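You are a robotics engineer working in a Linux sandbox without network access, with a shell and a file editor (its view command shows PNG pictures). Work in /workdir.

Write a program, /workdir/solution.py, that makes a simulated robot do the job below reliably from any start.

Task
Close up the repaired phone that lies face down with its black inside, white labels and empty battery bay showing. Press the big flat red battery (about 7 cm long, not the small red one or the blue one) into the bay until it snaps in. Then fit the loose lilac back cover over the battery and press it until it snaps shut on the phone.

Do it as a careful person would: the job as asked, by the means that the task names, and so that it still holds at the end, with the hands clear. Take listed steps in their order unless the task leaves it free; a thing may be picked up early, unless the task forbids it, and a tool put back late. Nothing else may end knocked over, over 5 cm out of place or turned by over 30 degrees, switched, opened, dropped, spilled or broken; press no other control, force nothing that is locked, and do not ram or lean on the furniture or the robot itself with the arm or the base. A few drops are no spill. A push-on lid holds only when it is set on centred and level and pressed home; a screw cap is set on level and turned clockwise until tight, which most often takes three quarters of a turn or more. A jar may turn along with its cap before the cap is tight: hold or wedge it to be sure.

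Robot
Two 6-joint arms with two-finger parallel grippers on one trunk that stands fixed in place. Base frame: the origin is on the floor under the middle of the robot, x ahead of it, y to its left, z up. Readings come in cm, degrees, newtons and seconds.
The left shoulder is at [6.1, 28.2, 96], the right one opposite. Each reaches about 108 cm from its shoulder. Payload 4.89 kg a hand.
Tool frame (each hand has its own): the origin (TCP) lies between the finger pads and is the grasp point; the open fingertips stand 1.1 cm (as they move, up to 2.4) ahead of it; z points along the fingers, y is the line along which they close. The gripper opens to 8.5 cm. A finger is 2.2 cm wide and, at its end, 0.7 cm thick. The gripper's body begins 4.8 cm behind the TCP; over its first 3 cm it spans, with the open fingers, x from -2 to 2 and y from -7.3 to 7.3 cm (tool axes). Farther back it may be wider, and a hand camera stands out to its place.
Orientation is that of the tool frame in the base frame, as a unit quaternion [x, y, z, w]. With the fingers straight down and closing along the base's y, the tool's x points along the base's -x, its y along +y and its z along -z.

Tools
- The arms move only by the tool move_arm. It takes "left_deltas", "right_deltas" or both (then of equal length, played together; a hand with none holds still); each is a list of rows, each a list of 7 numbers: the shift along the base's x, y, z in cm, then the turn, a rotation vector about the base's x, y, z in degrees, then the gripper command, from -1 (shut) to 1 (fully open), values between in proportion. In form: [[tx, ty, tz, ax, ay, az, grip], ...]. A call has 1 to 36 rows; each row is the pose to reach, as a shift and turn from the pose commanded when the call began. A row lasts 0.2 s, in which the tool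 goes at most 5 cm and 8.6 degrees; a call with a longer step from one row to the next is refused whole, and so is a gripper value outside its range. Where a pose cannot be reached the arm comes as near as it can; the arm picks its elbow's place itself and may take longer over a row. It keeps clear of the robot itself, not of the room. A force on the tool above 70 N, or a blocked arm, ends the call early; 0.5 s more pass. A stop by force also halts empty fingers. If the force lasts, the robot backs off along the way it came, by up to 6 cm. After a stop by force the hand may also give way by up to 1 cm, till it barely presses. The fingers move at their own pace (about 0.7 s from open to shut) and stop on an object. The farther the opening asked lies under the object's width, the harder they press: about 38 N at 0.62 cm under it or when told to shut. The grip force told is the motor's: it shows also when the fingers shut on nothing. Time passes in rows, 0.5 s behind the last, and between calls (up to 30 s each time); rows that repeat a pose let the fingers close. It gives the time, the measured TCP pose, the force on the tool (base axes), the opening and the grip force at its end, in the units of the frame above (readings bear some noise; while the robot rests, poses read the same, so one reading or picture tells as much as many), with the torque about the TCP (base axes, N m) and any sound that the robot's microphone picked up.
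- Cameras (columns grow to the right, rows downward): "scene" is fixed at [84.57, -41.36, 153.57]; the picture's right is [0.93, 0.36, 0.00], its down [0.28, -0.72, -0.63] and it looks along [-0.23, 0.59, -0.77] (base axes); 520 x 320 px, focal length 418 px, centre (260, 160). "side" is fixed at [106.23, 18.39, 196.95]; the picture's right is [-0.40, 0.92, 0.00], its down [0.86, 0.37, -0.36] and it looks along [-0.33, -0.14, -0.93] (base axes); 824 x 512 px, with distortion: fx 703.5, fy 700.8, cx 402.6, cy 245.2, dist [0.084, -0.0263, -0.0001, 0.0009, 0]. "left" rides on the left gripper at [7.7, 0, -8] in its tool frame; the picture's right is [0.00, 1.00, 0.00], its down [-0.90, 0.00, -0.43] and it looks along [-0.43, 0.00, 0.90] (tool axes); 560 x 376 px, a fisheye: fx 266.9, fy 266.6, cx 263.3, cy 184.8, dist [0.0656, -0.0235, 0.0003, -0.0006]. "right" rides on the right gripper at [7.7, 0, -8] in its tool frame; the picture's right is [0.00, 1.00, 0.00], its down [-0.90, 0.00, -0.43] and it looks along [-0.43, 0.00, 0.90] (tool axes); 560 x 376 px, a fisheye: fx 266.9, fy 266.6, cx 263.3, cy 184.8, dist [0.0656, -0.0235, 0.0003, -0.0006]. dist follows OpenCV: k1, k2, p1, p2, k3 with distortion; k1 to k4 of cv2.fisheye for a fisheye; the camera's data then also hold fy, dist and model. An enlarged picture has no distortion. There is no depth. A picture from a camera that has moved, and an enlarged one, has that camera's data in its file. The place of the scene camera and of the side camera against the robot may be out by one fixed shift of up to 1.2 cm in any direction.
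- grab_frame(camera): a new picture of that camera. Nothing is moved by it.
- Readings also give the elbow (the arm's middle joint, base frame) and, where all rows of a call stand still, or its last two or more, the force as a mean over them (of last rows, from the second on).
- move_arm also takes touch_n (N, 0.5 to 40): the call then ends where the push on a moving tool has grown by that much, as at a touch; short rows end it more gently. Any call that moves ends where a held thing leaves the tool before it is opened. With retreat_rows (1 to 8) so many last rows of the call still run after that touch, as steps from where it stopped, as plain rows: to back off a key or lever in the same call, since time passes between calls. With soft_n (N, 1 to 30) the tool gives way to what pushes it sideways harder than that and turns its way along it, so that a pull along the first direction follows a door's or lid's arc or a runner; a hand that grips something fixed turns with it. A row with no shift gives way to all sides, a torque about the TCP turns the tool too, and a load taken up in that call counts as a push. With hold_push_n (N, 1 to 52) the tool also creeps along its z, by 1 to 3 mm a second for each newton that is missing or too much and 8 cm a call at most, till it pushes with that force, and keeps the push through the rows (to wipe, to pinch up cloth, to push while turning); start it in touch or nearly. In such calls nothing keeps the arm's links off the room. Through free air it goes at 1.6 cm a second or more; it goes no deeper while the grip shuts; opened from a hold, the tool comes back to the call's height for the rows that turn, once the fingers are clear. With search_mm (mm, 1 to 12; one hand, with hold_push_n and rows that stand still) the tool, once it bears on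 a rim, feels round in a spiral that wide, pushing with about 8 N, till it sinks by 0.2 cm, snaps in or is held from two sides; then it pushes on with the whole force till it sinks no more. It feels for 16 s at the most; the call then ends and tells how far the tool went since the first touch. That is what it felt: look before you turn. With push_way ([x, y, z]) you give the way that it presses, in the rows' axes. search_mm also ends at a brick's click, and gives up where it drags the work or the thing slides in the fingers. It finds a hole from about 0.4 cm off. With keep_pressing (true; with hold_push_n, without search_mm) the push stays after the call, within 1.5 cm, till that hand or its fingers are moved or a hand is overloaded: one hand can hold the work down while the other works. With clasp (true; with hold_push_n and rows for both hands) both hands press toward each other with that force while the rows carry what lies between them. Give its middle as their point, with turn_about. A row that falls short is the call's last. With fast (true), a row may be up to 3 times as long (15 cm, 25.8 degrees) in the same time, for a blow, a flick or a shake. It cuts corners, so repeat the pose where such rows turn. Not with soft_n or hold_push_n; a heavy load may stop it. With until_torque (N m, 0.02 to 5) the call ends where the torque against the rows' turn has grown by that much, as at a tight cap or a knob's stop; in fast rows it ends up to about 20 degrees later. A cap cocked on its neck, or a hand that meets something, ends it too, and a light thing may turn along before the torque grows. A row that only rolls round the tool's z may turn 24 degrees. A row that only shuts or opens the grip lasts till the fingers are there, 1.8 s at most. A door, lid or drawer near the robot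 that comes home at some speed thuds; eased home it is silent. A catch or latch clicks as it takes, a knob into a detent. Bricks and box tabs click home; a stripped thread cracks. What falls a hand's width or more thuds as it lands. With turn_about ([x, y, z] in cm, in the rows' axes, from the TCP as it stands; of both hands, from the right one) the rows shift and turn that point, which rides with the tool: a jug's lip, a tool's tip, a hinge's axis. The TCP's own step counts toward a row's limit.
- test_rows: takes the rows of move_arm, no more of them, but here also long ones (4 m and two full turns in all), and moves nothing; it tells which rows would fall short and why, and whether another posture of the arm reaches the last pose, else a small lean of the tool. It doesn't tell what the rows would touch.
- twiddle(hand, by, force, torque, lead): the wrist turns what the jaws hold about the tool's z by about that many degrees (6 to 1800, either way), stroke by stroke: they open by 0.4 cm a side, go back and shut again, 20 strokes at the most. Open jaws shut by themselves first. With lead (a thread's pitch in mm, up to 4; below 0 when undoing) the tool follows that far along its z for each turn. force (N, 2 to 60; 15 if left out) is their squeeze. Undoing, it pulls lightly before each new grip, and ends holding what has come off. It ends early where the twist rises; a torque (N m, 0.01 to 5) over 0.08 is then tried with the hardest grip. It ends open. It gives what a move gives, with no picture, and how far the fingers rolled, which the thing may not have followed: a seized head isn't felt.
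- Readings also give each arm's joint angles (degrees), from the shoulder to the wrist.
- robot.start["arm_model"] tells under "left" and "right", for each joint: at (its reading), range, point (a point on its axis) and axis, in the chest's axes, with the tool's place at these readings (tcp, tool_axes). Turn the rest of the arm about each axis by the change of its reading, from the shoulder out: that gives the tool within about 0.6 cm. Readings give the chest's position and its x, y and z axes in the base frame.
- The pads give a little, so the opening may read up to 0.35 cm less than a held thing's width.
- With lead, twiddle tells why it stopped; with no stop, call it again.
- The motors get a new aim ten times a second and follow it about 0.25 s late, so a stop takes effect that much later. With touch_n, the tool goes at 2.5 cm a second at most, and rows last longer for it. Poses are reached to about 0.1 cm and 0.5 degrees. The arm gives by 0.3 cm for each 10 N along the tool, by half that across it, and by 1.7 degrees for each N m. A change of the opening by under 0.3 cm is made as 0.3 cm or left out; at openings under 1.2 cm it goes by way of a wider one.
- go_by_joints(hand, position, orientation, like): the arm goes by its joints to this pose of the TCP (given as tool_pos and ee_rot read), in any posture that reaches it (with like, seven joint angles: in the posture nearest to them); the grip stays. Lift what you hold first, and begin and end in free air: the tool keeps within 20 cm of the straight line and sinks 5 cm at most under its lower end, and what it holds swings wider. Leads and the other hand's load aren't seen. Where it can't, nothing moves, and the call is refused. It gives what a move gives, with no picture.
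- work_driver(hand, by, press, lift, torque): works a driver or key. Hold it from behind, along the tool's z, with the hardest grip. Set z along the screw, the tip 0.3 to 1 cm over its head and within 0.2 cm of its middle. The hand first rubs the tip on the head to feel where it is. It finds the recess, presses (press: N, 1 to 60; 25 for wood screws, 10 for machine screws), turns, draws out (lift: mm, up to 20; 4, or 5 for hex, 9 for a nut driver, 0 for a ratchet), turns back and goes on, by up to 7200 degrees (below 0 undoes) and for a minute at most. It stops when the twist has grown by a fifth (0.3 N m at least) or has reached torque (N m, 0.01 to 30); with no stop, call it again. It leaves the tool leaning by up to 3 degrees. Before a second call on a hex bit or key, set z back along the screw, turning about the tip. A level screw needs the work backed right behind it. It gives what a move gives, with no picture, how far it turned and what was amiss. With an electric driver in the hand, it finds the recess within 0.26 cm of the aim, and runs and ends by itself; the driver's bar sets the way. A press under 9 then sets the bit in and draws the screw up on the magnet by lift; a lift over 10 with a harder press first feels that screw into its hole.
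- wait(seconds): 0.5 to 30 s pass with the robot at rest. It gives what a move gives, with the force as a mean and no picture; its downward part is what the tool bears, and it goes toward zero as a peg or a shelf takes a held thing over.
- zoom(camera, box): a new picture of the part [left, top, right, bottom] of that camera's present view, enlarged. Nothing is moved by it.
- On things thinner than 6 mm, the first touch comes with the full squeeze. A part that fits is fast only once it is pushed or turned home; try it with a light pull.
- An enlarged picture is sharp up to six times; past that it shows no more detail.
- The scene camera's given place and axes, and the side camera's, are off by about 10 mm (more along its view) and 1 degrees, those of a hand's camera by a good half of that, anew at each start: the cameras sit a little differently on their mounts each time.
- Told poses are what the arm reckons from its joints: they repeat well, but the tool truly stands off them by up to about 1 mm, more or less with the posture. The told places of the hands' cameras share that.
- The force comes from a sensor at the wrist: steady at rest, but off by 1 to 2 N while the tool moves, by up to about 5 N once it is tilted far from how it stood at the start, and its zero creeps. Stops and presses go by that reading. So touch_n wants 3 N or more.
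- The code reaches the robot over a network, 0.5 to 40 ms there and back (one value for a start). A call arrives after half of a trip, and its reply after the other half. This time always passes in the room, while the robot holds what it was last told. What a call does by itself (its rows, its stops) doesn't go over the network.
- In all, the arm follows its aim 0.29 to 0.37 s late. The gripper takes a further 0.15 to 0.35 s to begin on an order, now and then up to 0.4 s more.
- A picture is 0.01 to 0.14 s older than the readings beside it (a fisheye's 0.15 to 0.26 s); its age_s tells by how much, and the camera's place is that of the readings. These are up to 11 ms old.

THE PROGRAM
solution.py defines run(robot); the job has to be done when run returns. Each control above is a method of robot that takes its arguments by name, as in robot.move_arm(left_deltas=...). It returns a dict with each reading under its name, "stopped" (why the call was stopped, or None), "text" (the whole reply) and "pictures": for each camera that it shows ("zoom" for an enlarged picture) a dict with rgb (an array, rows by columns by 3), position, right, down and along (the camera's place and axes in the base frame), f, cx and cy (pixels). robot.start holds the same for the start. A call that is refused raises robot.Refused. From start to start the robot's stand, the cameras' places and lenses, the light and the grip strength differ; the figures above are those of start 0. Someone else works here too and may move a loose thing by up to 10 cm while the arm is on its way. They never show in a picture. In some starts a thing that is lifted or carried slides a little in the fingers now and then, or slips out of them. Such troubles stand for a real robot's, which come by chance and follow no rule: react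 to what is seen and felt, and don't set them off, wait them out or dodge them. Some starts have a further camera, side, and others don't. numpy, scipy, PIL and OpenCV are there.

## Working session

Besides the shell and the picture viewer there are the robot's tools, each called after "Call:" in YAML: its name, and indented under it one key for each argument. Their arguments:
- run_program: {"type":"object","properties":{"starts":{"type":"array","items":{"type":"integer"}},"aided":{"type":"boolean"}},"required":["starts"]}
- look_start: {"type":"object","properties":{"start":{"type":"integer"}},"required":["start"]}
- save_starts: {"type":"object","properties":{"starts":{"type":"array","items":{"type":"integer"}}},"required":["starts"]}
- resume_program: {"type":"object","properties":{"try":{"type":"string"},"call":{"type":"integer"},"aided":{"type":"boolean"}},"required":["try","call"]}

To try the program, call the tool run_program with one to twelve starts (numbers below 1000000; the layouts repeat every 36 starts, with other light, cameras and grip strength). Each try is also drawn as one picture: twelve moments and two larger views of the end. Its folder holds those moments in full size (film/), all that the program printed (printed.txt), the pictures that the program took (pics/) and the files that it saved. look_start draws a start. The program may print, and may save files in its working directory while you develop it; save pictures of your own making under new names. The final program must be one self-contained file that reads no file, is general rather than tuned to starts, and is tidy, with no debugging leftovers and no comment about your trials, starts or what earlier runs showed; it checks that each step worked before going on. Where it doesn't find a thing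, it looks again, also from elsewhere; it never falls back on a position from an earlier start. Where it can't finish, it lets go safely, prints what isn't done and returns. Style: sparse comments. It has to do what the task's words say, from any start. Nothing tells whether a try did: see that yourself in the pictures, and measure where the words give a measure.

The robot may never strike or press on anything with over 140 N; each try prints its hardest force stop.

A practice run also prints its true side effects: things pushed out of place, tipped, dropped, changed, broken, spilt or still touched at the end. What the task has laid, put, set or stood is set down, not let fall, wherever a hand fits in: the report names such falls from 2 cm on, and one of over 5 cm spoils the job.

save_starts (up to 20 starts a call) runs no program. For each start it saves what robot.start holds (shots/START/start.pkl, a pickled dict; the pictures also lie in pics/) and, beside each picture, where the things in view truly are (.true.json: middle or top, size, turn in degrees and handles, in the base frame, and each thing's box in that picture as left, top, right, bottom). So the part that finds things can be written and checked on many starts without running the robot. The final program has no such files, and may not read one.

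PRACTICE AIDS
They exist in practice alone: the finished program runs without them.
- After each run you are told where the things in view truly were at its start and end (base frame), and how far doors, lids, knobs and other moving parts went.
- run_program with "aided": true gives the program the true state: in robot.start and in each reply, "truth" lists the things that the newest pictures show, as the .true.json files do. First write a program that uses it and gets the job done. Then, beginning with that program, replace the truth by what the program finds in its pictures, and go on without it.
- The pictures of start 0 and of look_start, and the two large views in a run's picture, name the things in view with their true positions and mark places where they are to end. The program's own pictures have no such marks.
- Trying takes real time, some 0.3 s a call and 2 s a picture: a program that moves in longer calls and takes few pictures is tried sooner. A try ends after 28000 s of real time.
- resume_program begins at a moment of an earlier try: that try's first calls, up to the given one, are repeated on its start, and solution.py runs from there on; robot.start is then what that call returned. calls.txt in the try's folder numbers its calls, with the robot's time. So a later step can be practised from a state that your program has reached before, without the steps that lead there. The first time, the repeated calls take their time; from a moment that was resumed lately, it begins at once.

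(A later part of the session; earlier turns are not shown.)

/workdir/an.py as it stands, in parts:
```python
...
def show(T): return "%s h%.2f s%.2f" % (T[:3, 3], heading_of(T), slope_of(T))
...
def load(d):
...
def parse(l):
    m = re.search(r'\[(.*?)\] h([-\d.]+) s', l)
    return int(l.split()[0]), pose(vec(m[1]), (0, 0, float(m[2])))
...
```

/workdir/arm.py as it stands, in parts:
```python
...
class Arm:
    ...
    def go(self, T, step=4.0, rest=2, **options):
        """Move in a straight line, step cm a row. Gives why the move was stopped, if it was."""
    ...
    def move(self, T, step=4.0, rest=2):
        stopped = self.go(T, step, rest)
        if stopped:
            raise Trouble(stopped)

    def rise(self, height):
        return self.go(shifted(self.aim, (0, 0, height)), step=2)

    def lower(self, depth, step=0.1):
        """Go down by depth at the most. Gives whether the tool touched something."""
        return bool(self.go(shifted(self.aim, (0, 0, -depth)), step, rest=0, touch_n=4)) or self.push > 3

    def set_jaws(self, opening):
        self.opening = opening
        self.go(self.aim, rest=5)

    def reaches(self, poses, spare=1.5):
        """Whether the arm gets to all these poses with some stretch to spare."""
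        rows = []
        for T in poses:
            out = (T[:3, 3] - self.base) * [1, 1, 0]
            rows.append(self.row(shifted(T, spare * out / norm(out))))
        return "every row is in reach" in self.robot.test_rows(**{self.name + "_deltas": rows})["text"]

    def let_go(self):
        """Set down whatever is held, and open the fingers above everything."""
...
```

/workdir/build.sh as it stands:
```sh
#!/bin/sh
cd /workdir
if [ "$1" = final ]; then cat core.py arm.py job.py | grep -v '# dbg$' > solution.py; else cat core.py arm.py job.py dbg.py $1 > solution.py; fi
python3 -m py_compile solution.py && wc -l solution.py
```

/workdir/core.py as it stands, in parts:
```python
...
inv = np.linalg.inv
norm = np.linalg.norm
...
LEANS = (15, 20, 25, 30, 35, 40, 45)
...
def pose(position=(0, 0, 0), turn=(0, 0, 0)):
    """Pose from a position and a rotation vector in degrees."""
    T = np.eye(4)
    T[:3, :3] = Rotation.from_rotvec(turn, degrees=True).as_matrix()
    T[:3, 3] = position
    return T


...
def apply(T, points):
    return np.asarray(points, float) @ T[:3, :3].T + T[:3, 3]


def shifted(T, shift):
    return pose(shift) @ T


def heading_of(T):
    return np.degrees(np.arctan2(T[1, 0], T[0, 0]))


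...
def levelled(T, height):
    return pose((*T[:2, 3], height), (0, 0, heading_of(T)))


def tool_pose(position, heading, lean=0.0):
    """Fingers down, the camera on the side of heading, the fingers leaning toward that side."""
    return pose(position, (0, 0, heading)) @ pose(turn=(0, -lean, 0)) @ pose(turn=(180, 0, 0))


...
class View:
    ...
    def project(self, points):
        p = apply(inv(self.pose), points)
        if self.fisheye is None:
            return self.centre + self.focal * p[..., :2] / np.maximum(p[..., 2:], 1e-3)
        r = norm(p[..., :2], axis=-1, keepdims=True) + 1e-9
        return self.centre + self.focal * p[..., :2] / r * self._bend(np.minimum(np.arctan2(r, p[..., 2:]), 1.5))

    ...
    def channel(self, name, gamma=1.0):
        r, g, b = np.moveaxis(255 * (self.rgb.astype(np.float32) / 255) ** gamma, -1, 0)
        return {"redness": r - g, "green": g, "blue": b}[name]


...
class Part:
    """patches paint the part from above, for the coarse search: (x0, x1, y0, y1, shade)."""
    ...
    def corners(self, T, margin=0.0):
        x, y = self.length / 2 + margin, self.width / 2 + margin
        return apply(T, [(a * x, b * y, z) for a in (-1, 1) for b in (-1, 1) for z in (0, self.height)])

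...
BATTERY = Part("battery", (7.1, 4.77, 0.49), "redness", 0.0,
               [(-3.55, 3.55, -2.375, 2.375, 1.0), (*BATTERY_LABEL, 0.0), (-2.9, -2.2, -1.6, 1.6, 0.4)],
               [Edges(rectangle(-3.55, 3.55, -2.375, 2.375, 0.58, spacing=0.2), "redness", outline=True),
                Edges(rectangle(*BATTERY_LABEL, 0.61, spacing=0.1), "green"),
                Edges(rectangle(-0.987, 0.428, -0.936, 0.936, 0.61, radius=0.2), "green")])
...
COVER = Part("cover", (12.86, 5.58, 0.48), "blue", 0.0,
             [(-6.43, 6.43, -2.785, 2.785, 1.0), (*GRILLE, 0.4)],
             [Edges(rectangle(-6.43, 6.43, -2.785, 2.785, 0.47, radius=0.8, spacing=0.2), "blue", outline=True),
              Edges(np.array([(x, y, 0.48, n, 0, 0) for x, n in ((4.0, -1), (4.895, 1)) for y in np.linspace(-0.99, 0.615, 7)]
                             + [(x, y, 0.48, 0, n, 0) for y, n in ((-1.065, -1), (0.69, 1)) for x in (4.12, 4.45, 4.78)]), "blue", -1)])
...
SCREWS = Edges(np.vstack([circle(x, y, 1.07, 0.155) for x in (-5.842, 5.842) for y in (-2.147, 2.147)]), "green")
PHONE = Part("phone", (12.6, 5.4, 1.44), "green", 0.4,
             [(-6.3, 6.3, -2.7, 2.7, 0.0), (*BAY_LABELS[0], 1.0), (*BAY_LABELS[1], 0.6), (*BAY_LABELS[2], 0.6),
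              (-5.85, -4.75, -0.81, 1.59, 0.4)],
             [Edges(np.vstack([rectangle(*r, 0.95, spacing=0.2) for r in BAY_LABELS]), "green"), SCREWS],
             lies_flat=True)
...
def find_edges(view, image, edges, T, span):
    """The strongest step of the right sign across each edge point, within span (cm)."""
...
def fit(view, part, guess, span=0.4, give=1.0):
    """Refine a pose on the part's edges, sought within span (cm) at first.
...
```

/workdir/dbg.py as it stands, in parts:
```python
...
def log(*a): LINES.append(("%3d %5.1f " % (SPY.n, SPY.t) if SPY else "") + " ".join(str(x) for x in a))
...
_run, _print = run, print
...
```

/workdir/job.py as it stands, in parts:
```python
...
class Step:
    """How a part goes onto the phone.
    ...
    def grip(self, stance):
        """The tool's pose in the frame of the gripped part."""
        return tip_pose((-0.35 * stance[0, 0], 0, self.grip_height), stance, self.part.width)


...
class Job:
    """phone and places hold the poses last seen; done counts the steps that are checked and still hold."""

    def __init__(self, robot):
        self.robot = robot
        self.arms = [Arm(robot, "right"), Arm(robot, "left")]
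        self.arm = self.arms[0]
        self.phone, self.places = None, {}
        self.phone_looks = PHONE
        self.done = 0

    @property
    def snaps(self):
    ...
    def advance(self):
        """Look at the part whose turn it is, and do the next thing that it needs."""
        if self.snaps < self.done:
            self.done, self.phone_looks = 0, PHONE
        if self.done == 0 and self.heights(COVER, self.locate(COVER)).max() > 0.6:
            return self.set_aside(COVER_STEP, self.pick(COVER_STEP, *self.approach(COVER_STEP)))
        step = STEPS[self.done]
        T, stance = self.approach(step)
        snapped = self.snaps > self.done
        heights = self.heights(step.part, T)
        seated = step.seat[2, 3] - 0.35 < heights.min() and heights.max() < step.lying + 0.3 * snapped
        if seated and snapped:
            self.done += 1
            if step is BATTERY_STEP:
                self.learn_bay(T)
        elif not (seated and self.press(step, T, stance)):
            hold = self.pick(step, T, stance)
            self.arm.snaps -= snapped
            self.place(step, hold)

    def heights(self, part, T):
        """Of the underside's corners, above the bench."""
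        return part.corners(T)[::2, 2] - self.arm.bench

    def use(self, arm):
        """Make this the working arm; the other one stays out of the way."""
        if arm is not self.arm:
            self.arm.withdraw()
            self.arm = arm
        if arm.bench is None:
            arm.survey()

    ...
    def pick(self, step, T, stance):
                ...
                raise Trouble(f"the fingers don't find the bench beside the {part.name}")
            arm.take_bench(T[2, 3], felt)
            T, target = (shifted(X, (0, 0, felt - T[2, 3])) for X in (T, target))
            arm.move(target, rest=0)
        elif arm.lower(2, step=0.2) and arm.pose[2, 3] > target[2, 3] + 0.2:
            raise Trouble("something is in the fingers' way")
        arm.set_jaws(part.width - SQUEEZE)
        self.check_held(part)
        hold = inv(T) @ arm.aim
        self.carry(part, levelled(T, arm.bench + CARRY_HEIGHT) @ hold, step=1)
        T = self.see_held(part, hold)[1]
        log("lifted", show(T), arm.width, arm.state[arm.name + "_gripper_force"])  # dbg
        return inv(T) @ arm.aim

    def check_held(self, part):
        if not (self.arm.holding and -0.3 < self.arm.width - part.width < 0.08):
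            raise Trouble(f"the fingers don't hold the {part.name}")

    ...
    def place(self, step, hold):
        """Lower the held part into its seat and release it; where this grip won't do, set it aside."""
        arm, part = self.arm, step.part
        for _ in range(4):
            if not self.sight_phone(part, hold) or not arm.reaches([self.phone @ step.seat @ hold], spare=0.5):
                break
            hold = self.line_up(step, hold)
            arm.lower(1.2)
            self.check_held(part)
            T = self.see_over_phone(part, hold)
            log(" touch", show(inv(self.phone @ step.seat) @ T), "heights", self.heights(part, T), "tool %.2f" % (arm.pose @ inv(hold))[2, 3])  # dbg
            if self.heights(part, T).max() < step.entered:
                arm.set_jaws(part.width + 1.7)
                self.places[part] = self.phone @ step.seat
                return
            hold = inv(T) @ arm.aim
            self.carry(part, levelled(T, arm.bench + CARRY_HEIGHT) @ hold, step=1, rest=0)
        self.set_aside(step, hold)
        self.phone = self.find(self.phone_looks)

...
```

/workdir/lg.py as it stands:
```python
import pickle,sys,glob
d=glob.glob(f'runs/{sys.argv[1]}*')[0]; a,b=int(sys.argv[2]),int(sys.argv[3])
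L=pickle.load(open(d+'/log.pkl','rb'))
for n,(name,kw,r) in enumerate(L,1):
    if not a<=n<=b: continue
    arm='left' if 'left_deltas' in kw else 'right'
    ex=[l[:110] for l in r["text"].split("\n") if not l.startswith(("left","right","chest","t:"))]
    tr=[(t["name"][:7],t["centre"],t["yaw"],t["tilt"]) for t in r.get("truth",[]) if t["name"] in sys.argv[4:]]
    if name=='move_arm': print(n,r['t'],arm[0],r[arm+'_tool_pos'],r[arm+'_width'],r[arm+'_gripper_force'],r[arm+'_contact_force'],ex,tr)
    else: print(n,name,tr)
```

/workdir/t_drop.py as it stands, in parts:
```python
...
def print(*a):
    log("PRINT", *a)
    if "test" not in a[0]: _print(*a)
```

Call:
run_program:
  starts: [34,4,7,8,9,10,11,12]
  aided: true

```text
start 34: the program ran to its end; ended at 252 s after 208 calls; force stops 0; side effects: none; picture: runs/027_start34/film.png
truly, at the start (base frame, cm): rear housing middle [89.0, 0.0, 79.1], turned -90.0 degrees; phone battery middle [89.0, -17.0, 78.2], turned -90.0 degrees; back cover middle [89.0, 17.0, 78.2], turned -90.0 degrees; soldering iron middle [106.5, -32.4, 81.1], turned 0.0 degrees; keypad phone middle [89.0, 0.0, 78.4], turned -90.0 degrees; speaker board middle [102.5, -45.0, 78.1], turned -90.0 degrees; iron rest middle [106.5, -31.5, 80.0], turned -90.0 degrees
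truly, at the end (base frame, cm): rear housing middle [89.1, 0.0, 79.1], turned -90.0 degrees; soldering iron middle [106.5, -32.4, 81.1], turned 0.0 degrees; phone battery middle [89.1, -0.4, 79.2], turned -90.0 degrees; back cover middle [89.1, 0.0, 79.3], turned -90.0 degrees; keypad phone middle [89.1, 0.0, 78.4], turned -90.0 degrees; speaker board middle [102.5, -45.0, 78.1], turned -90.0 degrees; iron rest middle [106.5, -31.5, 80.0], turned -90.0 degrees
truly, parts that move: station heat knob turns from -120 (shut) to 120 (open) degrees: -120 at the start, -120 to -120 on the way, -120 at the end; station power switch turns from -10 (shut) to 10 (open) degrees: -10 at the start, -10 to -10 on the way, -10 at the end
Done: the battery and the cover have snapped in.

start 4: the program ran to its end; ended at 203 s after 162 calls; force stops 0; side effects: none; picture: runs/027_start4/film.png
truly, at the start (base frame, cm): rear housing middle [89.0, 5.0, 79.1], turned -90.0 degrees; back cover middle [89.0, 22.0, 78.2], turned -90.0 degrees; phone battery middle [89.0, -12.0, 78.2], turned -90.0 degrees; keypad phone middle [89.0, 5.0, 78.4], turned -90.0 degrees
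truly, at the end (base frame, cm): rear housing middle [88.9, 5.0, 79.1], turned -89.0 degrees; phone battery middle [88.9, 4.6, 79.2], turned -90.0 degrees; back cover middle [88.9, 5.0, 79.3], turned -89.0 degrees; keypad phone middle [88.9, 5.0, 78.4], turned -89.0 degrees
truly, parts that move: station heat knob turns from -120 (shut) to 120 (open) degrees: -120 at the start, -120 to -120 on the way, -120 at the end; station power switch turns from -10 (shut) to 10 (open) degrees: -10 at the start, -10 to -10 on the way, -10 at the end
Done: the battery and the cover have snapped in.

start 7: the program ran to its end; ended at 270 s after 228 calls; force stops 0; side effects: none; picture: runs/027_start7/film.png
truly, at the start (base frame, cm): rear housing middle [89.0, 5.0, 79.1], turned -90.0 degrees; phone battery middle [89.0, -12.0, 78.2], turned -90.0 degrees; back cover middle [89.0, 22.0, 78.2], turned -90.0 degrees; keypad phone middle [89.0, 5.0, 78.4], turned -90.0 degrees
truly, at the end (base frame, cm): rear housing middle [89.0, 5.0, 79.1], turned -89.0 degrees; phone battery middle [89.0, 4.6, 79.2], turned -90.0 degrees; back cover middle [89.0, 5.0, 79.3], turned -89.0 degrees; keypad phone middle [89.0, 5.0, 78.4], turned -89.0 degrees
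truly, parts that move: station heat knob turns from -120 (shut) to 120 (open) degrees: -120 at the start, -120 to -120 on the way, -120 at the end; station power switch turns from -10 (shut) to 10 (open) degrees: -10 at the start, -10 to -10 on the way, -10 at the end
Trying again: stopped in row 5 (right hand): the held thing left the tool; the commanded pose is now the measured one.
Trying again: the fingers don't hold the battery.
Trying again: stopped in row 5 (left hand): the held thing left the tool; the commanded pose is now the measured one.
Done: the battery and the cover have snapped in.

start 8: the program ran to its end; ended at 314 s after 247 calls; force stops 0; side effects: none; picture: runs/027_start8/film.png
truly, at the start (base frame, cm): rear housing middle [89.0, 0.0, 79.1], turned -90.0 degrees; back cover middle [89.0, 17.0, 78.2], turned -90.0 degrees; phone battery middle [89.0, -17.0, 78.2], turned -90.0 degrees
truly, at the end (base frame, cm): rear housing middle [88.9, 0.0, 79.1], turned -90.0 degrees; back cover middle [88.9, 0.0, 79.3], turned -90.0 degrees; phone battery middle [88.9, -0.4, 79.2], turned -90.0 degrees
truly, parts that move: station heat knob turns from -120 (shut) to 120 (open) degrees: -120 at the start, -120 to -120 on the way, -120 at the end; station power switch turns from -10 (shut) to 10 (open) degrees: -10 at the start, -10 to -10 on the way, -10 at the end
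Done: the battery and the cover have snapped in.

start 9: the program ran to its end; ended at 313 s after 252 calls; force stops 0; side effects: none; picture: runs/027_start9/film.png
truly, at the start (base frame, cm): rear housing middle [84.0, 5.0, 79.1], turned -90.0 degrees; back cover middle [84.0, 22.0, 78.2], turned -90.0 degrees; keypad phone middle [84.0, 5.0, 78.4], turned -90.0 degrees; phone battery middle [84.0, -12.0, 78.2], turned -90.0 degrees
truly, at the end (base frame, cm): rear housing middle [84.1, 4.9, 79.1], turned -90.0 degrees; back cover middle [84.1, 4.9, 79.3], turned -91.0 degrees; phone battery middle [84.0, 4.5, 79.2], turned -90.0 degrees; keypad phone middle [84.1, 4.9, 78.4], turned -90.0 degrees; charging socket middle [100.5, 34.5, 78.1], turned -80.0 degrees
truly, parts that move: station heat knob turns from -120 (shut) to 120 (open) degrees: -120 at the start, -120 to -120 on the way, -120 at the end; station power switch turns from -10 (shut) to 10 (open) degrees: -10 at the start, -10 to -10 on the way, -10 at the end
Done: the battery and the cover have snapped in.

start 10: the program ran to its end; ended at 216 s after 178 calls; force stops 0; side effects: none; picture: runs/027_start10/film.png
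truly, at the start (base frame, cm): rear housing middle [89.0, 5.0, 79.1], turned -90.0 degrees; phone battery middle [89.0, -12.0, 78.2], turned -90.0 degrees
truly, at the end (base frame, cm): rear housing middle [89.2, 5.0, 79.1], turned -89.0 degrees
truly, parts that move: station heat knob turns from -120 (shut) to 120 (open) degrees: -120 at the start, -120 to -120 on the way, -120 at the end; station power switch turns from -10 (shut) to 10 (open) degrees: -10 at the start, -10 to -10 on the way, -10 at the end
Done: the battery and the cover have snapped in.

start 11: the program ran to its end; ended at 255 s after 210 calls; force stops 0; side effects: none; picture: runs/027_start11/film.png
truly, at the start (base frame, cm): rear housing middle [89.0, 0.0, 79.1], turned -90.0 degrees; back cover middle [89.0, 17.0, 78.2], turned -90.0 degrees; phone battery middle [89.0, -17.0, 78.2], turned -90.0 degrees; keypad phone middle [89.0, 0.0, 78.4], turned -90.0 degrees
truly, at the end (base frame, cm): rear housing middle [89.3, 0.1, 79.1], turned -90.0 degrees; back cover middle [89.3, 0.1, 79.3], turned -90.0 degrees; phone battery middle [89.3, -0.3, 79.2], turned -90.0 degrees
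truly, parts that move: station heat knob turns from -120 (shut) to 120 (open) degrees: -120 at the start, -120 to -120 on the way, -120 at the end; station power switch turns from -10 (shut) to 10 (open) degrees: -10 at the start, -10 to -10 on the way, -10 at the end
Trying again: the fingers don't hold the battery.
Done: the battery and the cover have snapped in.

start 12: the program ran to its end; ended at 234 s after 183 calls; force stops 0; side effects: none; picture: runs/027_start12/film.png
truly, at the start (base frame, cm): rear housing middle [84.0, 5.0, 79.1], turned -90.0 degrees; back cover middle [84.0, 22.0, 78.2], turned -90.0 degrees; earphone bud middle [104.6, 52.1, 107.8], turned -91.0 degrees; USB cable plug middle [106.8, 52.8, 89.8], turned -92.0 degrees; phone battery middle [84.0, -12.0, 78.2], turned -90.0 degrees; USB cable middle [107.0, 53.2, 111.8]; earphone middle [105.0, 52.5, 119.2]; USB cable middle [108.9, 53.8, 110.1]
truly, at the end (base frame, cm): rear housing middle [84.2, 4.9, 79.1], turned -90.0 degrees; earphone bud middle [104.6, 52.1, 107.8], turned -91.0 degrees; charging socket middle [100.5, 34.5, 78.1], turned -80.0 degrees; USB cable plug middle [106.8, 52.8, 89.8], turned -92.0 degrees; USB cable middle [107.0, 53.2, 111.8]; earphone middle [105.0, 52.5, 119.2]; USB cable middle [108.9, 53.8, 110.1]; back cover middle [84.2, 4.9, 79.3], turned -90.0 degrees; USB cable plug middle [108.9, 53.0, 86.3], turned -100.0 degrees; phone battery middle [84.2, 4.5, 79.2], turned -90.0 degrees
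truly, parts that move: station heat knob turns from -120 (shut) to 120 (open) degrees: -120 at the start, -120 to -120 on the way, -120 at the end; station power switch turns from -10 (shut) to 10 (open) degrees: -10 at the start, -10 to -10 on the way, -10 at the end
Trying again: the fingers don't hold the battery.
Done: the battery and the cover have snapped in.
```

```bash
cd /workdir && cat > ds.py <<'E'
import glob,re,sys,numpy as np
# one line per look: what followed it
for d in sorted(glob.glob(f'runs/{sys.argv[1]}*')):
    L=[l for l in open(d+'/trace.txt') if '  fit' not in l]; out=[]
    for i,l in enumerate(L):
        m=re.search(r'above .* s(\S+) heights \[([^\]]*)\]',l)
        if m:
            h=np.array(m[2].split(),float); nxt=L[i+1] if i+1<len(L) else ''
            w=re.search(r'lifted .* (\S+) (\S+)$',nxt.strip())
            act='L'+w[1] if w else 'P' if 'press' in nxt else 'B' if 'bench' in nxt else 'ok' if ('bay' in nxt or 'Done' in nxt) else '!'
            if act!='B': out.append('%.2f-%.2f:%s'%(h.min(),h.max(),act))
        elif 'set aside' in l: out.append('ASIDE')
    print(d[-7:],' '.join(out))
E
python3 ds.py 027; python3 ds.py 026
```

```text
start10 0.85-0.96:P 0.93-0.98:! 1.19-1.58:L5.56 0.77-1.84:L5.6 1.26-1.41:L5.56 1.17-1.40:L5.56 1.12-1.19:P 1.04-1.11:ok
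start11 1.46-1.50:L4.76 0.90-1.54:! 0.91-1.01:P 0.96-1.01:! 0.91-1.78:L5.56 0.98-1.51:L5.56 0.03-2.32:L5.56 1.08-1.77:L5.56 1.25-1.31:P 1.10-1.16:ok
start12 0.95-1.60:! 0.97-1.00:P 0.91-0.94:! 1.25-1.58:L5.56 1.02-1.77:L5.56 0.42-1.96:L5.56 -0.06-2.42:L5.56 1.21-1.25:P 1.07-1.12:ok
start34 0.91-1.49:L4.77 0.81-0.85:P 0.88-0.91:! 1.08-1.74:L5.55 1.01-1.53:L5.55 1.44-1.53:L5.55 1.00-1.56:L5.55 1.22-1.29:P 1.10-1.17:ok
_start4 1.43-1.47:L4.75 0.89-1.56:L4.75 0.89-0.97:P 0.94-0.99:! -0.01-2.41:L5.62 1.18-1.25:P 1.06-1.14:ok
_start7 0.01-2.48:L4.77 0.92-1.42:! 0.84-0.92:P 0.93-0.98:! 1.42-1.46:L5.57 1.02-1.76:L5.6 -0.04-2.03:L5.6 0.67-1.76:L5.57 1.21-1.24:P 1.10-1.15:ok
_start8 1.45-1.49:L4.77 1.44-1.48:L4.77 1.45-1.49:L4.77 1.41-1.46:L4.77 0.96-0.98:P 0.93-0.96:! 0.02-1.99:L5.55 1.04-1.73:L5.59 -0.03-1.90:L5.59 1.03-1.71:L5.55 1.24-1.30:P 1.10-1.16:ok
_start9 1.44-1.53:L4.76 1.40-1.49:L4.76 1.42-1.50:L4.76 1.45-1.52:L4.76 0.91-0.95:P 0.91-0.99:! 1.09-1.76:L5.58 0.92-1.47:L5.58 1.45-1.52:L5.58 0.93-1.52:L5.58 1.23-1.31:P 1.11-1.17:ok
_start1 1.40-1.45:L4.75 1.43-1.46:L4.75 1.43-1.52:L4.75 -0.02-1.70:! 0.00-1.66:! -0.01-1.63:L4.75 0.90-0.96:P 0.92-0.96:! 0.57-1.87:L5.56 0.98-1.50:L5.56 0.96-1.82:L5.56 0.98-1.78:L5.56 1.20-1.25:P 1.10-1.16:ok
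_start3 1.45-1.48:L4.77 1.42-1.45:L4.77 -0.00-2.62:L4.77 1.41-1.45:L4.77 0.89-0.91:P 0.90-0.93:! 0.96-1.73:L5.56 0.76-1.83:L5.56 1.01-1.70:L5.56 0.93-1.81:L5.61 1.18-1.23:P 1.09-1.14:ok
start33 1.42-1.46:L4.76 0.01-1.78:L4.76 0.94-1.55:L4.76 1.46-1.51:L4.76 0.95-0.98:P 0.98-1.01:! 0.83-1.88:L5.56 -0.04-2.01:L5.56 1.03-1.77:L5.56 1.42-1.46:L5.56 1.22-1.26:P 1.09-1.12:ok
start34 0.85-1.42:L4.87 ASIDE
start35 0.94-1.46:! 0.93-0.97:P 0.90-0.96:! 0.99-1.78:L5.55 1.04-1.72:L5.6 0.66-1.88:! 0.63-1.91:L5.55 0.90-1.85:L5.55 0.99-1.76:L5.6 1.17-1.22:P 1.11-1.17:ok
_start5 1.40-1.46:L4.76 1.43-1.48:L4.76 1.41-1.46:L4.76 1.44-1.49:L4.76 0.94-0.95:P 0.92-0.96:! 0.81-1.83:L5.56 1.07-1.71:L5.6 1.39-1.45:L5.56 1.42-1.49:L5.56 1.22-1.28:P 1.07-1.13:ok
```

```bash
cd /workdir && python3 - <<'E'
j=open('job.py').read()
j=j.replace("-0.3 < self.arm.width - part.width < 0.08","-0.3 < self.arm.width - part.width < 0.1")
j=j.replace('''    """phone and places hold the poses last seen; done counts the steps that are checked and still hold."""''','''    """phone and places hold the poses last seen; done counts the steps that are checked and still hold.

    leeway grows whenever a part doesn't seem to enter its seat, until a press has to settle the doubt.
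    """''')
j=j.replace("        self.done = 0\n\n    @property","        self.done, self.leeway = 0, 0.0\n\n    @property")
j=j.replace("heights.max() < step.lying + 0.3 * snapped","heights.max() < step.lying + (0.3 if snapped else self.leeway)")
j=j.replace("            self.done += 1\n","            self.done, self.leeway = self.done + 1, 0.0\n")
j=j.replace("if self.heights(part, T).max() < step.entered:","if self.heights(part, T).max() < step.entered + self.leeway:")
j=j.replace('''                return
            hold = inv(T) @ arm.aim
''','''                return
            self.leeway = min(self.leeway + 0.04, 0.2)
            hold = inv(T) @ arm.aim
''')
open('job.py','w').write(j)
E
cat > t_move.py <<'E'
_advance = Job.advance
STATE = {"n": 0}
def gap(pa, Ta, pb, Tb):
    a, b = [cv2.minAreaRect(p.corners(T, 0.9)[:, :2].astype(np.float32)) for p, T in ((pa, Ta), (pb, Tb))]
    return cv2.rotatedRectangleIntersection(a, b)[0] == 0
def displace(self, part, rng):
    real = STATE["real"]; T = real[part]; step = Step(part, (0, 0, 0), 0.3 if part is PHONE else 0.1, 0, 0)
    for _ in range(60):
        a = rng.uniform(0, 6.283); r = rng.uniform(5, 10)
        G = shifted(T, (r * np.cos(a), r * np.sin(a), 0)) @ pose(turn=(0, 0, rng.uniform(-30, 30)))
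        if not 77 < G[0, 3] < 95 or not all(gap(part, G, p, X) for p, X in real.items() if p is not part): continue
        for arm in sorted(self.arms, key=lambda a: norm(T[:3, 3] - a.base))[:1]:
            self.use(arm)
            h = 0 if G[:2, 0] @ (G[:2, 3] - arm.base[:2]) > 0 else 180
            for lean in LEANS:
                st = tool_pose((0, 0, 0), h, lean)
                if arm.reaches([shifted(X @ step.grip(st), (0, 0, z)) for X in (T, G) for z in (5, 0)], 0.5):
                    T, G = levelled(T, arm.bench), levelled(G, arm.bench)
                    arm.let_go(); arm.opening = part.width + 2.2
                    arm.move(shifted(T @ step.grip(st), (0, 0, 5))); arm.move(shifted(T @ step.grip(st), (0, 0, 1.5))); arm.lower(3, 0.2); arm.rise(0.15 if part is not PHONE else 0.3)
                    hold = inv(T) @ arm.aim
                    arm.set_jaws(part.width - 0.4); arm.go(shifted(T, (0, 0, 0.3)) @ hold); arm.go(shifted(G, (0, 0, 0.3)) @ hold, 1); arm.let_go()
                    real[part] = G; _print("test moved", part.name, "at round", STATE["n"], "to", show(G)); log("TESTMOVE", part.name, show(G))
                    return
def advance(self):
    if "rng" not in STATE:
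        rng = STATE["rng"] = np.random.default_rng(int(abs(self.robot.start["left_tool_pos"][0]) * 1000) + SEED)
        STATE["real"] = {PHONE: self.phone, **self.places}
        STATE["plan"] = {0: [[BATTERY], [PHONE], [COVER], [BATTERY, COVER]][rng.integers(4)], int(rng.choice([1, 2, 3, 3, 4])): [PHONE]}
    for part in STATE["plan"].get(STATE["n"], []):
        if STATE["n"]: STATE["real"].pop(BATTERY, None); STATE["real"][PHONE] = self.phone
        if STATE["n"] > 3: STATE["real"].pop(COVER, None)
        displace(self, part, STATE["rng"])
    STATE["n"] += 1
    _advance(self)
Job.advance = advance
SEED = 1
E
./build.sh t_move.py
```

```text
881 solution.py
```

Call:
run_program:
  starts: [0,2,3,4,6,8,9,13]
  aided: true

```text
start 0: the program ran to its end; ended at 253 s after 180 calls; force stops 0; side effects: phone was pushed out of place; picture: runs/028_start0/film.png
truly, at the start (base frame, cm): rear housing middle [84.0, 5.0, 79.1], turned -90.0 degrees; phone battery middle [84.0, -12.0, 78.2], turned -90.0 degrees; back cover middle [84.0, 22.0, 78.2], turned -90.0 degrees; keypad phone middle [84.0, 5.0, 78.4], turned -90.0 degrees
truly, at the end (base frame, cm): rear housing middle [78.9, 8.0, 79.1], turned -106.0 degrees; back cover middle [78.9, 8.0, 79.3], turned -106.0 degrees; phone battery middle [78.8, 7.6, 79.2], turned -107.0 degrees; keypad phone middle [78.9, 8.0, 78.4], turned -106.0 degrees
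truly, parts that move: station heat knob turns from -120 (shut) to 120 (open) degrees: -120 at the start, -120 to -120 on the way, -120 at the end; station power switch turns from -10 (shut) to 10 (open) degrees: -10 at the start, -10 to -10 on the way, -10 at the end
test moved battery at round 0 to [ 81.552 -16.852  78.063] h119.82 s0.00
test moved cover at round 0 to [88.975 20.041 77.867] h88.84 s0.00
Trying again: stopped in row 5 (right hand): the held thing left the tool; the commanded pose is now the measured one.
test moved phone at round 2 to [78.871  7.976 77.867] h73.99 s0.00
Done: the battery and the cover have snapped in.

start 2: the program ran to its end; ended at 245 s after 184 calls; force stops 0; side effects: phone was pushed out of place; picture: runs/028_start2/film.png
truly, at the start (base frame, cm): rear housing middle [89.0, 0.0, 79.1], turned -90.0 degrees; phone battery middle [89.0, -17.0, 78.2], turned -90.0 degrees; back cover middle [89.0, 17.0, 78.2], turned -90.0 degrees; keypad phone middle [89.0, 0.0, 78.4], turned -90.0 degrees
truly, at the end (base frame, cm): rear housing middle [80.1, -8.3, 79.1], turned -91.0 degrees; back cover middle [80.1, -8.3, 79.3], turned -91.0 degrees; phone battery middle [80.1, -8.7, 79.2], turned -90.0 degrees; keypad phone middle [80.1, -8.3, 78.4], turned -91.0 degrees
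truly, parts that move: station heat knob turns from -120 (shut) to 120 (open) degrees: -120 at the start, -120 to -120 on the way, -120 at the end; station power switch turns from -10 (shut) to 10 (open) degrees: -10 at the start, -10 to -10 on the way, -10 at the end
test moved phone at round 0 to [80.911 -2.197 77.892] h109.23 s0.00
Trying again: stopped in row 5 (right hand): the held thing left the tool; the commanded pose is now the measured one.
test moved phone at round 3 to [80.033 -8.434 78.   ] h89.54 s0.00
Trying again: stopped in row 8 (left hand): the held thing left the tool; the commanded pose is now the measured one.
Done: the battery and the cover have snapped in.

start 3: the program ran to its end; ended at 236 s after 171 calls; force stops 0; side effects: phone was pushed out of place; picture: runs/028_start3/film.png
truly, at the start (base frame, cm): rear housing middle [84.0, 5.0, 79.1], turned -90.0 degrees; back cover middle [84.0, 22.0, 78.2], turned -90.0 degrees; keypad phone middle [84.0, 5.0, 78.4], turned -90.0 degrees; phone battery middle [84.0, -12.0, 78.2], turned -90.0 degrees
truly, at the end (base frame, cm): rear housing middle [90.4, 4.0, 79.1], turned -88.0 degrees; back cover middle [90.4, 4.0, 79.3], turned -88.0 degrees; phone battery middle [90.4, 3.6, 79.2], turned -88.0 degrees
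truly, parts that move: station heat knob turns from -120 (shut) to 120 (open) degrees: -120 at the start, -120 to -120 on the way, -120 at the end; station power switch turns from -10 (shut) to 10 (open) degrees: -10 at the start, -10 to -10 on the way, -10 at the end
test moved phone at round 0 to [93.135  8.954 78.117] h115.98 s0.00
test moved phone at round 3 to [90.357  3.988 77.967] h92.54 s0.00
Done: the battery and the cover have snapped in.

start 4: the program ran to its end; ended at 334 s after 199 calls; force stops 0; side effects: phone was pushed out of place; picture: runs/028_start4/film.png
truly, at the start (base frame, cm): rear housing middle [89.0, 5.0, 79.1], turned -90.0 degrees; back cover middle [89.0, 22.0, 78.2], turned -90.0 degrees; phone battery middle [89.0, -12.0, 78.2], turned -90.0 degrees; keypad phone middle [89.0, 5.0, 78.4], turned -90.0 degrees
truly, at the end (base frame, cm): rear housing middle [92.6, -0.6, 79.1], turned -80.0 degrees; back cover middle [84.2, -2.1, 78.2], turned -80.0 degrees; phone battery middle [92.7, -1.0, 79.2], turned -81.0 degrees; keypad phone middle [92.6, -0.6, 78.4], turned -80.0 degrees
truly, parts that move: station heat knob turns from -120 (shut) to 120 (open) degrees: -120 at the start, -120 to -120 on the way, -120 at the end; station power switch turns from -10 (shut) to 10 (open) degrees: -10 at the start, -10 to -10 on the way, -10 at the end
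test moved battery at round 0 to [ 93.278 -19.373  78.095] h90.13 s0.00
test moved cover at round 0 to [80.875 25.638 77.993] h107.27 s0.00
test moved phone at round 3 to [92.622 -0.778 77.993] h99.88 s0.00
Stopped: the phone is not to be seen.
Not done: snapping in the cover.

start 6: the program ran to its end; ended at 255 s after 173 calls; force stops 0; side effects: phone was pushed out of place; picture: runs/028_start6/film.png
truly, at the start (base frame, cm): rear housing middle [84.0, 5.0, 79.1], turned -90.0 degrees; back cover middle [84.0, 22.0, 78.2], turned -90.0 degrees; keypad phone middle [84.0, 5.0, 78.4], turned -90.0 degrees; phone battery middle [84.0, -12.0, 78.2], turned -90.0 degrees
truly, at the end (base frame, cm): rear housing middle [89.8, 10.2, 79.1], turned -71.0 degrees; back cover middle [89.8, 10.2, 79.3], turned -71.0 degrees; phone battery middle [90.0, 9.9, 79.2], turned -71.0 degrees; keypad phone middle [89.8, 10.2, 78.4], turned -71.0 degrees
truly, parts that move: station heat knob turns from -120 (shut) to 120 (open) degrees: -120 at the start, -120 to -120 on the way, -120 at the end; station power switch turns from -10 (shut) to 10 (open) degrees: -10 at the start, -10 to -10 on the way, -10 at the end
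test moved battery at round 0 to [ 79.208 -14.118  77.944] h101.61 s0.00
test moved cover at round 0 to [83.084 26.862 77.957] h95.80 s0.00
Trying again: stopped in row 4 (right hand): the held thing left the tool; the commanded pose is now the measured one.
test moved phone at round 3 to [89.923 10.156 77.957] h108.64 s0.00
Done: the battery and the cover have snapped in.

start 8: the program ran to its end; ended at 232 s after 159 calls; force stops 0; side effects: phone was pushed out of place; picture: runs/028_start8/film.png
truly, at the start (base frame, cm): rear housing middle [89.0, 0.0, 79.1], turned -90.0 degrees; back cover middle [89.0, 17.0, 78.2], turned -90.0 degrees; phone battery middle [89.0, -17.0, 78.2], turned -90.0 degrees
truly, at the end (base frame, cm): rear housing middle [81.1, -3.0, 79.1], turned -91.0 degrees; phone battery middle [81.1, -3.4, 79.2], turned -91.0 degrees; back cover middle [81.1, -3.0, 79.3], turned -91.0 degrees; keypad phone middle [81.1, -3.0, 78.4], turned -91.0 degrees
truly, parts that move: station heat knob turns from -120 (shut) to 120 (open) degrees: -120 at the start, -120 to -120 on the way, -120 at the end; station power switch turns from -10 (shut) to 10 (open) degrees: -10 at the start, -10 to -10 on the way, -10 at the end
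test moved cover at round 0 to [83.071 20.499 77.973] h90.87 s0.00
test moved phone at round 2 to [81.001 -2.904 77.99 ] h89.02 s0.00
Done: the battery and the cover have snapped in.

start 9: the program ran to its end; ended at 216 s after 151 calls; force stops 0; side effects: phone was pushed out of place; picture: runs/028_start9/film.png
truly, at the start (base frame, cm): rear housing middle [84.0, 5.0, 79.1], turned -90.0 degrees; back cover middle [84.0, 22.0, 78.2], turned -90.0 degrees; keypad phone middle [84.0, 5.0, 78.4], turned -90.0 degrees; phone battery middle [84.0, -12.0, 78.2], turned -90.0 degrees
truly, at the end (base frame, cm): rear housing middle [89.7, 0.8, 79.1], turned -86.0 degrees; charging socket middle [100.5, 34.5, 78.1], turned -80.0 degrees; back cover middle [89.7, 0.8, 79.3], turned -86.0 degrees; phone battery middle [89.7, 0.4, 79.2], turned -86.0 degrees; keypad phone middle [89.7, 0.8, 78.4], turned -86.0 degrees
truly, parts that move: station heat knob turns from -120 (shut) to 120 (open) degrees: -120 at the start, -120 to -120 on the way, -120 at the end; station power switch turns from -10 (shut) to 10 (open) degrees: -10 at the start, -10 to -10 on the way, -10 at the end
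test moved battery at round 0 to [ 77.41  -15.468  77.948] h84.91 s0.00
test moved phone at round 3 to [89.651  0.891 78.017] h94.07 s0.00
Done: the battery and the cover have snapped in.

start 13: the program ran to its end; ended at 251 s after 184 calls; force stops 0; side effects: phone was pushed out of place; picture: runs/028_start13/film.png
truly, at the start (base frame, cm): rear housing middle [89.0, 5.0, 79.1], turned -90.0 degrees; phone battery middle [89.0, -12.0, 78.2], turned -90.0 degrees; speaker board middle [102.5, -40.0, 78.1], turned -90.0 degrees; soldering iron middle [106.5, -27.4, 81.1], turned 0.0 degrees; iron rest middle [106.5, -26.5, 80.0], turned -90.0 degrees; back cover middle [89.0, 22.0, 78.2], turned -90.0 degrees
truly, at the end (base frame, cm): rear housing middle [94.1, 3.8, 79.1], turned -90.0 degrees; speaker board middle [102.5, -40.0, 78.1], turned -90.0 degrees; soldering iron middle [106.5, -27.4, 81.1], turned 0.0 degrees; iron rest middle [106.5, -26.5, 80.0], turned -90.0 degrees
truly, parts that move: station heat knob turns from -120 (shut) to 120 (open) degrees: -120 at the start, -120 to -120 on the way, -120 at the end; station power switch turns from -10 (shut) to 10 (open) degrees: -10 at the start, -10 to -10 on the way, -10 at the end
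test moved battery at round 0 to [82.397 -9.153 77.844] h107.28 s0.00
test moved cover at round 0 to [80.78  22.698 78.039] h100.31 s0.00
test moved phone at round 4 to [94.151  3.871 78.014] h89.87 s0.00
Done: the battery and the cover have snapped in.
```

```bash
cd /workdir && sed -n '/TESTMOVE phone/,$p' runs/028_start4/trace.txt | cut -c1-150 | awk '!/  fit/ || ++n<14' | head -50
```

```text
120 173.8 TESTMOVE phone [92.622 -0.778 77.993] h99.88 s0.00
121 173.8 stance left 180 15
123 176.1   fit cover 0.4 0 0 [88.991 21.867 78.069] h89.94 s0.10 [0.]
123 176.1   fit cover 0.4 0 180 [88.991 21.867 78.069] h-90.06 s0.10 [0.]
123 176.1   fit cover 0.8 0 0 [88.991 21.867 78.069] h89.94 s0.10 [0.]
123 176.1   fit cover 0.8 0 180 [88.991 21.867 78.069] h-90.06 s0.10 [0.]
123 176.1   fit cover 0.8 0.7 0 [88.963 21.638 78.769] h89.94 s0.10 [0.]
123 176.1   fit cover 0.8 0.7 180 [88.963 21.638 78.769] h-90.06 s0.10 [0.]
123 176.1   fit cover 0.8 1.4 0 [88.936 21.41  79.469] h89.94 s0.10 [0.]
123 176.1   fit cover 0.8 1.4 180 [88.936 21.41  79.469] h-90.06 s0.10 [0.]
126 178.6   fit cover 0.4 0 0 [78.728 23.284 77.673] h147.08 s1.20 [0.134 0.25 ]
126 178.6   fit cover 0.4 0 180 [78.898 23.211 77.628] h-32.32 s2.28 [0.127 0.05 ]
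126 178.6   fit cover 0.8 0 0 [78.676 23.336 77.68 ] h147.15 s3.05 [0.119 0.15 ]
126 178.6   fit cover 0.8 0 180 [79.08  23.033 77.877] h-32.56 s0.84 [0.104 0.15 ]
126 178.6   fit cover 0.8 0.7 0 [79.06  23.009 78.063] h147.58 s0.66 [0.097 0.25 ]
131 189.0 found cover [80.908 25.742 77.974] h107.10 s0.09
132 189.0 stance left 180 15
134 197.0 above [80.829 25.636 78.062] h107.08 s0.26 heights [0.094 0.101 0.038 0.045] [([80.9, 25.8, 78.2], -73.0, 0)]
136 201.8 bench seen 78.06 felt 77.92 True
140 207.3 lifted [80.7   25.607 80.828] h107.48 s0.58 5.62 17.6
145 210.3 phone [92.445 -0.72  77.862] h99.67 s0.00 z -0.06 [([92.6, -0.6, 79.1], -80.0, 0)]
148 215.3 phone [92.452 -0.734 77.874] h99.78 s0.00 z -0.05 [([92.6, -0.6, 79.1], -80.0, 0)]
149 215.3 set aside
198 325.9 PRINT Stopped: the phone is not to be seen.
199 334.1 PRINT Not done: snapping in the cover.
```

```bash
cd /workdir && python3 lg.py 028_start4 146 160 | cut -c1-200; python3 - <<'E'
import pickle,glob,cv2,numpy as np
L=pickle.load(open(glob.glob('/workdir/runs/028_start4')[0]+'/log.pkl','rb'))
print(L[148][2]['text'][:600])
o=[r['pictures'][kw['camera']]['rgb'][...,::-1] for n,(name,kw,r) in enumerate(L,1) if n>149 and name=='grab_frame'][:6]
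cv2.imwrite('/workdir/m1.png',np.vstack([np.hstack(o[:3]),np.hstack(o[3:6])]))
E
sed -n '/set aside/,$p' runs/028_start4/trace.txt | grep "0.4 0 \|0.8 0 " | cut -c1-120 | awk '$0 ~ /\[ ?9[123]\./' | head -12
```

```text
146 test_rows []
147 215.3 l [91.62, 4.49, 83.08] 5.62 17.3 [0.3, 0.8, 0.0] [] []
148 zoom []
149 test_rows []
150 217.8 l [84.2, -2.36, 83.06] 5.62 17.6 [0.8, 0.8, -0.1] [] []
151 223.2 l [84.18, -2.43, 80.16] 5.62 17.8 [0.6, 0.4, 0.6] ['stopped in row 24 (left hand): the force on the tool changed by as much as was asked; the commanded pose now l'] []
152 225.4 l [84.18, -2.43, 80.16] 7.2 0.0 [0.7, 0.2, 0.5] [] []
153 227.3 l [84.19, -2.43, 86.85] 7.2 0.0 [0.7, 0.8, -0.3] [] []
154 229.8 l [84.19, -2.43, 86.85] 8.5 0.1 [0.6, 0.5, -0.3] [] []
155 grab_frame []
156 zoom []
157 zoom []
158 zoom []
159 240.6 l [81.94, 4.05, 95.93] 8.5 0.0 [0.3, 0.2, 0.1] [] []
160 grab_frame []
left hand would fall short: row 1 (row 1: joint 3 at its end (1 is at the shoulder); short by 2.1 cm and 0.0 degrees; no clear posture reaches the last pose from here; it does with the tool turned by [5.0, -29.0, 8.0] degrees about the base axes)
156 229.8   fit phone 0.4 0 0 [92.467 -0.781 77.793] h99.85 s0.00 [0.672 0.231 1.    0.516]
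156 229.8   fit phone 0.4 0 180 [92.469 -0.776 77.783] h-80.14 s0.00 [0.534 0.077 0.382 0.516]
156 229.8   fit phone 0.8 0 0 [92.467 -0.781 77.793] h99.85 s0.00 [0.672 0.231 1.    0.516]
156 229.8   fit phone 0.8 0 180 [92.469 -0.776 77.783] h-80.14 s0.00 [0.534 0.077 0.382 0.516]
161 240.6   fit phone 0.4 0 0 [92.478 -0.73  77.82 ] h99.65 s0.00 [0.931 1.    1.    0.297]
161 240.6   fit phone 0.4 0 180 [92.516 -0.731 77.856] h-80.33 s0.00 [0.    0.135 0.294 0.891]
161 240.6   fit phone 0.8 0 0 [92.478 -0.73  77.82 ] h99.65 s0.00 [0.931 1.    1.    0.297]
161 240.6   fit phone 0.8 0 180 [92.516 -0.731 77.856] h-80.33 s0.00 [0.    0.135 0.294 0.891]
166 251.4   fit phone 0.4 0 0 [92.414 -0.687 77.817] h99.64 s0.00 [0.931 1.    0.794 0.094]
166 251.4   fit phone 0.4 0 180 [92.706 -1.014 77.517] h-80.29 s0.00 [0.552 0.038 0.412 0.391]
166 251.4   fit phone 0.8 0 0 [92.414 -0.687 77.817] h99.64 s0.00 [0.931 1.    0.794 0.094]
166 251.4   fit phone 0.8 0 180 [92.215 -0.567 78.052] h-80.84 s0.00 [0.414 0.154 0.147 0.5  ]
```

View /workdir/m1.png

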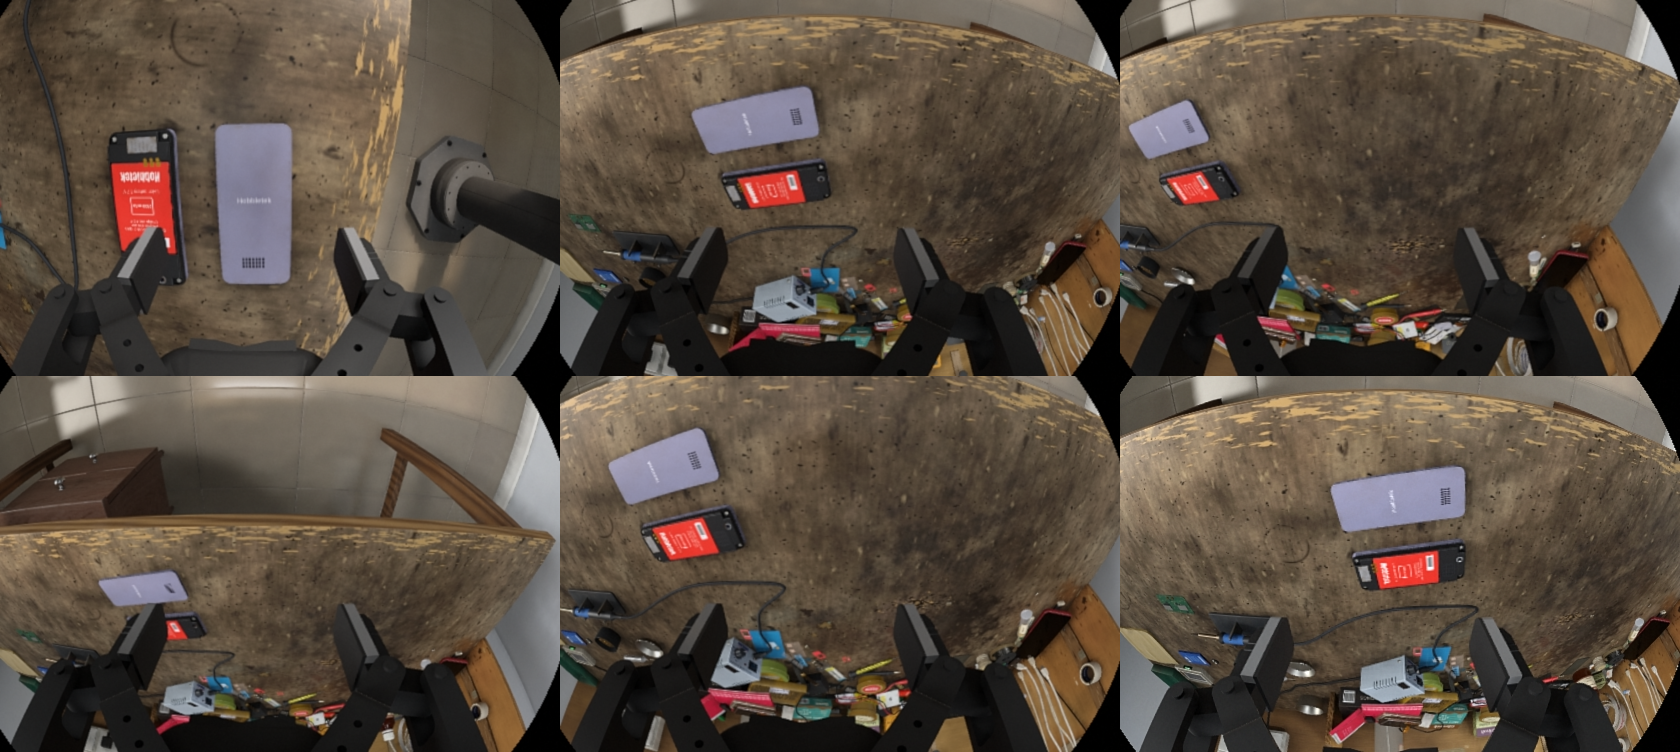

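```bash
cd /workdir && cat > ba4.py <<'E'
from an import *
L,tr,view=load('runs/028_start4')
views=[]
for l in tr:
    if ' bay ' in l: nb=int(l.split()[0]); print(l)
seen=set()
for l in tr:
    if 'fit phone 0.4 0 ' in l and int(l.split()[0])>149 and int(l.split()[0]) not in seen:
        n,T=parse(l[:l.index('fit')]+l[l.index('['):])
        if abs(T[0,3]-92.5)<.6 and abs(heading_of(T)-99.7)<2: seen.add(n); views.append((n,T))
T0=[parse(l[:l.index('above')]+l[l.index('['):])[1] for l in tr if ' above ' in l and int(l.split()[0])==nb-1][0]
views.append((nb,T0@pose((0.39,0,-0.95))))
data=[]
for n,T in views:
    v=view(n); Tb,sb=fit(v,BATTERY,T@pose((-0.39,0,0.95)))
    S=Part("s",(1,1,1),0,0,0,[SCREWS],lies_flat=True); Ts,ss=fit(v,S,T,span=0.2,give=0.3)
    d=v.pose[:3,3]-T[:3,3]; print(n,'cam',apply(inv(T),v.pose[:3,3]),'batt',sb,'scr',ss,show(inv(Ts)@Tb))
    if sb.min()<.7 or ss.min()<.7: continue
    im={c:cv2.GaussianBlur(v.channel(c,2.2),(0,0),0.6) for c in('redness','green')}
    fb=[find_edges(v,im[e.channel],e,Tb,0.06) for e in BATTERY.edges]; fs=find_edges(v,im['green'],SCREWS,Ts,0.06)
    data.append((v,Ts,fb,fs))
def res(x):
    s,z,bx,by,bh,zo,grow=x[:7]; out=[]
    for k,(v,Ts,fb,fs) in enumerate(data):
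        T=Ts@pose(x[7+6*k:10+6*k],x[10+6*k:13+6*k])
        out.append(np.sum((v.project(apply(T,fs[0]))-fs[1])*fs[2],1)/fs[3]*2)
        B=T@pose((bx,by,0.95),(0,0,bh))
        for i,f in enumerate(fb):
            p=f[0]*[s,s,1]+[0,0,z+(zo if i==0 else 0)]
            out.append(np.sum((v.project(apply(B,p))-f[1])*f[2],1)/f[3])
        out.append(x[10+6*k:12+6*k]*0.1)
    return np.concatenate(out+[[grow]])
r=least_squares(res,np.r_[1,0,-.39,0,0,0,0,np.zeros(6*len(data))],loss='cauchy',f_scale=.01)
print(len(data),'scale,dz,bx,by,bh,dz_outline',r.x[:6].round(4),np.median(abs(r.fun)))
for k,(v,Ts,fb,fs) in enumerate(data): print(show(Ts@pose(r.x[7+6*k:10+6*k],r.x[10+6*k:13+6*k])))
E
python3 ba4.py
```

```text
104 143.4 bay [-0.389  0.007  0.939] h-0.68 s0.77
156 cam [-5.712  9.24  20.141] batt [0.672 0.231 1.   ] scr [0.75] [-0.421  0.03   0.921] h-0.70 s0.24
161 cam [ 8.671 19.63  25.031] batt [0.931 1.    1.   ] scr [0.922] [-0.371  0.068  0.932] h-0.62 s0.18
166 cam [28.25  16.221 25.024] batt [0.931 1.    0.853] scr [0.531] [-0.316  0.01   0.951] h-0.09 s0.14
176 cam [17.773 13.973 24.966] batt [0.931 1.    1.   ] scr [0.859] [-0.355  0.038  0.913] h-0.66 s0.17
182 cam [ 0.528 20.937 23.89 ] batt [0.963 1.    1.   ] scr [0.844] [-0.397  0.029  0.885] h-0.87 s0.29
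187 cam [-19.292  24.701  24.161] batt [1. 1. 1.] scr [0.625] [-0.434  0.053  0.896] h-0.84 s0.20
197 cam [-10.063  18.877  24.004] batt [1. 1. 1.] scr [0.906] [-0.42   0.055  0.916] h-0.87 s0.31
104 cam [ 3.407  0.037 18.48 ] batt [0.991 1.    1.   ] scr [1.] [-0.393  0.007  0.919] h-0.68 s0.77
5 scale,dz,bx,by,bh,dz_outline [ 1.003 -0.09  -0.402  0.002 -0.654 -0.013] 0.004819695226152609
[92.44  -0.728 77.992] h99.71 s0.10
[92.399 -0.677 77.996] h99.70 s0.07
[92.509 -0.766 78.156] h99.86 s0.20
[92.509 -0.779 78.146] h99.80 s0.21
[88.991  4.729 78.156] h89.89 s0.10
```

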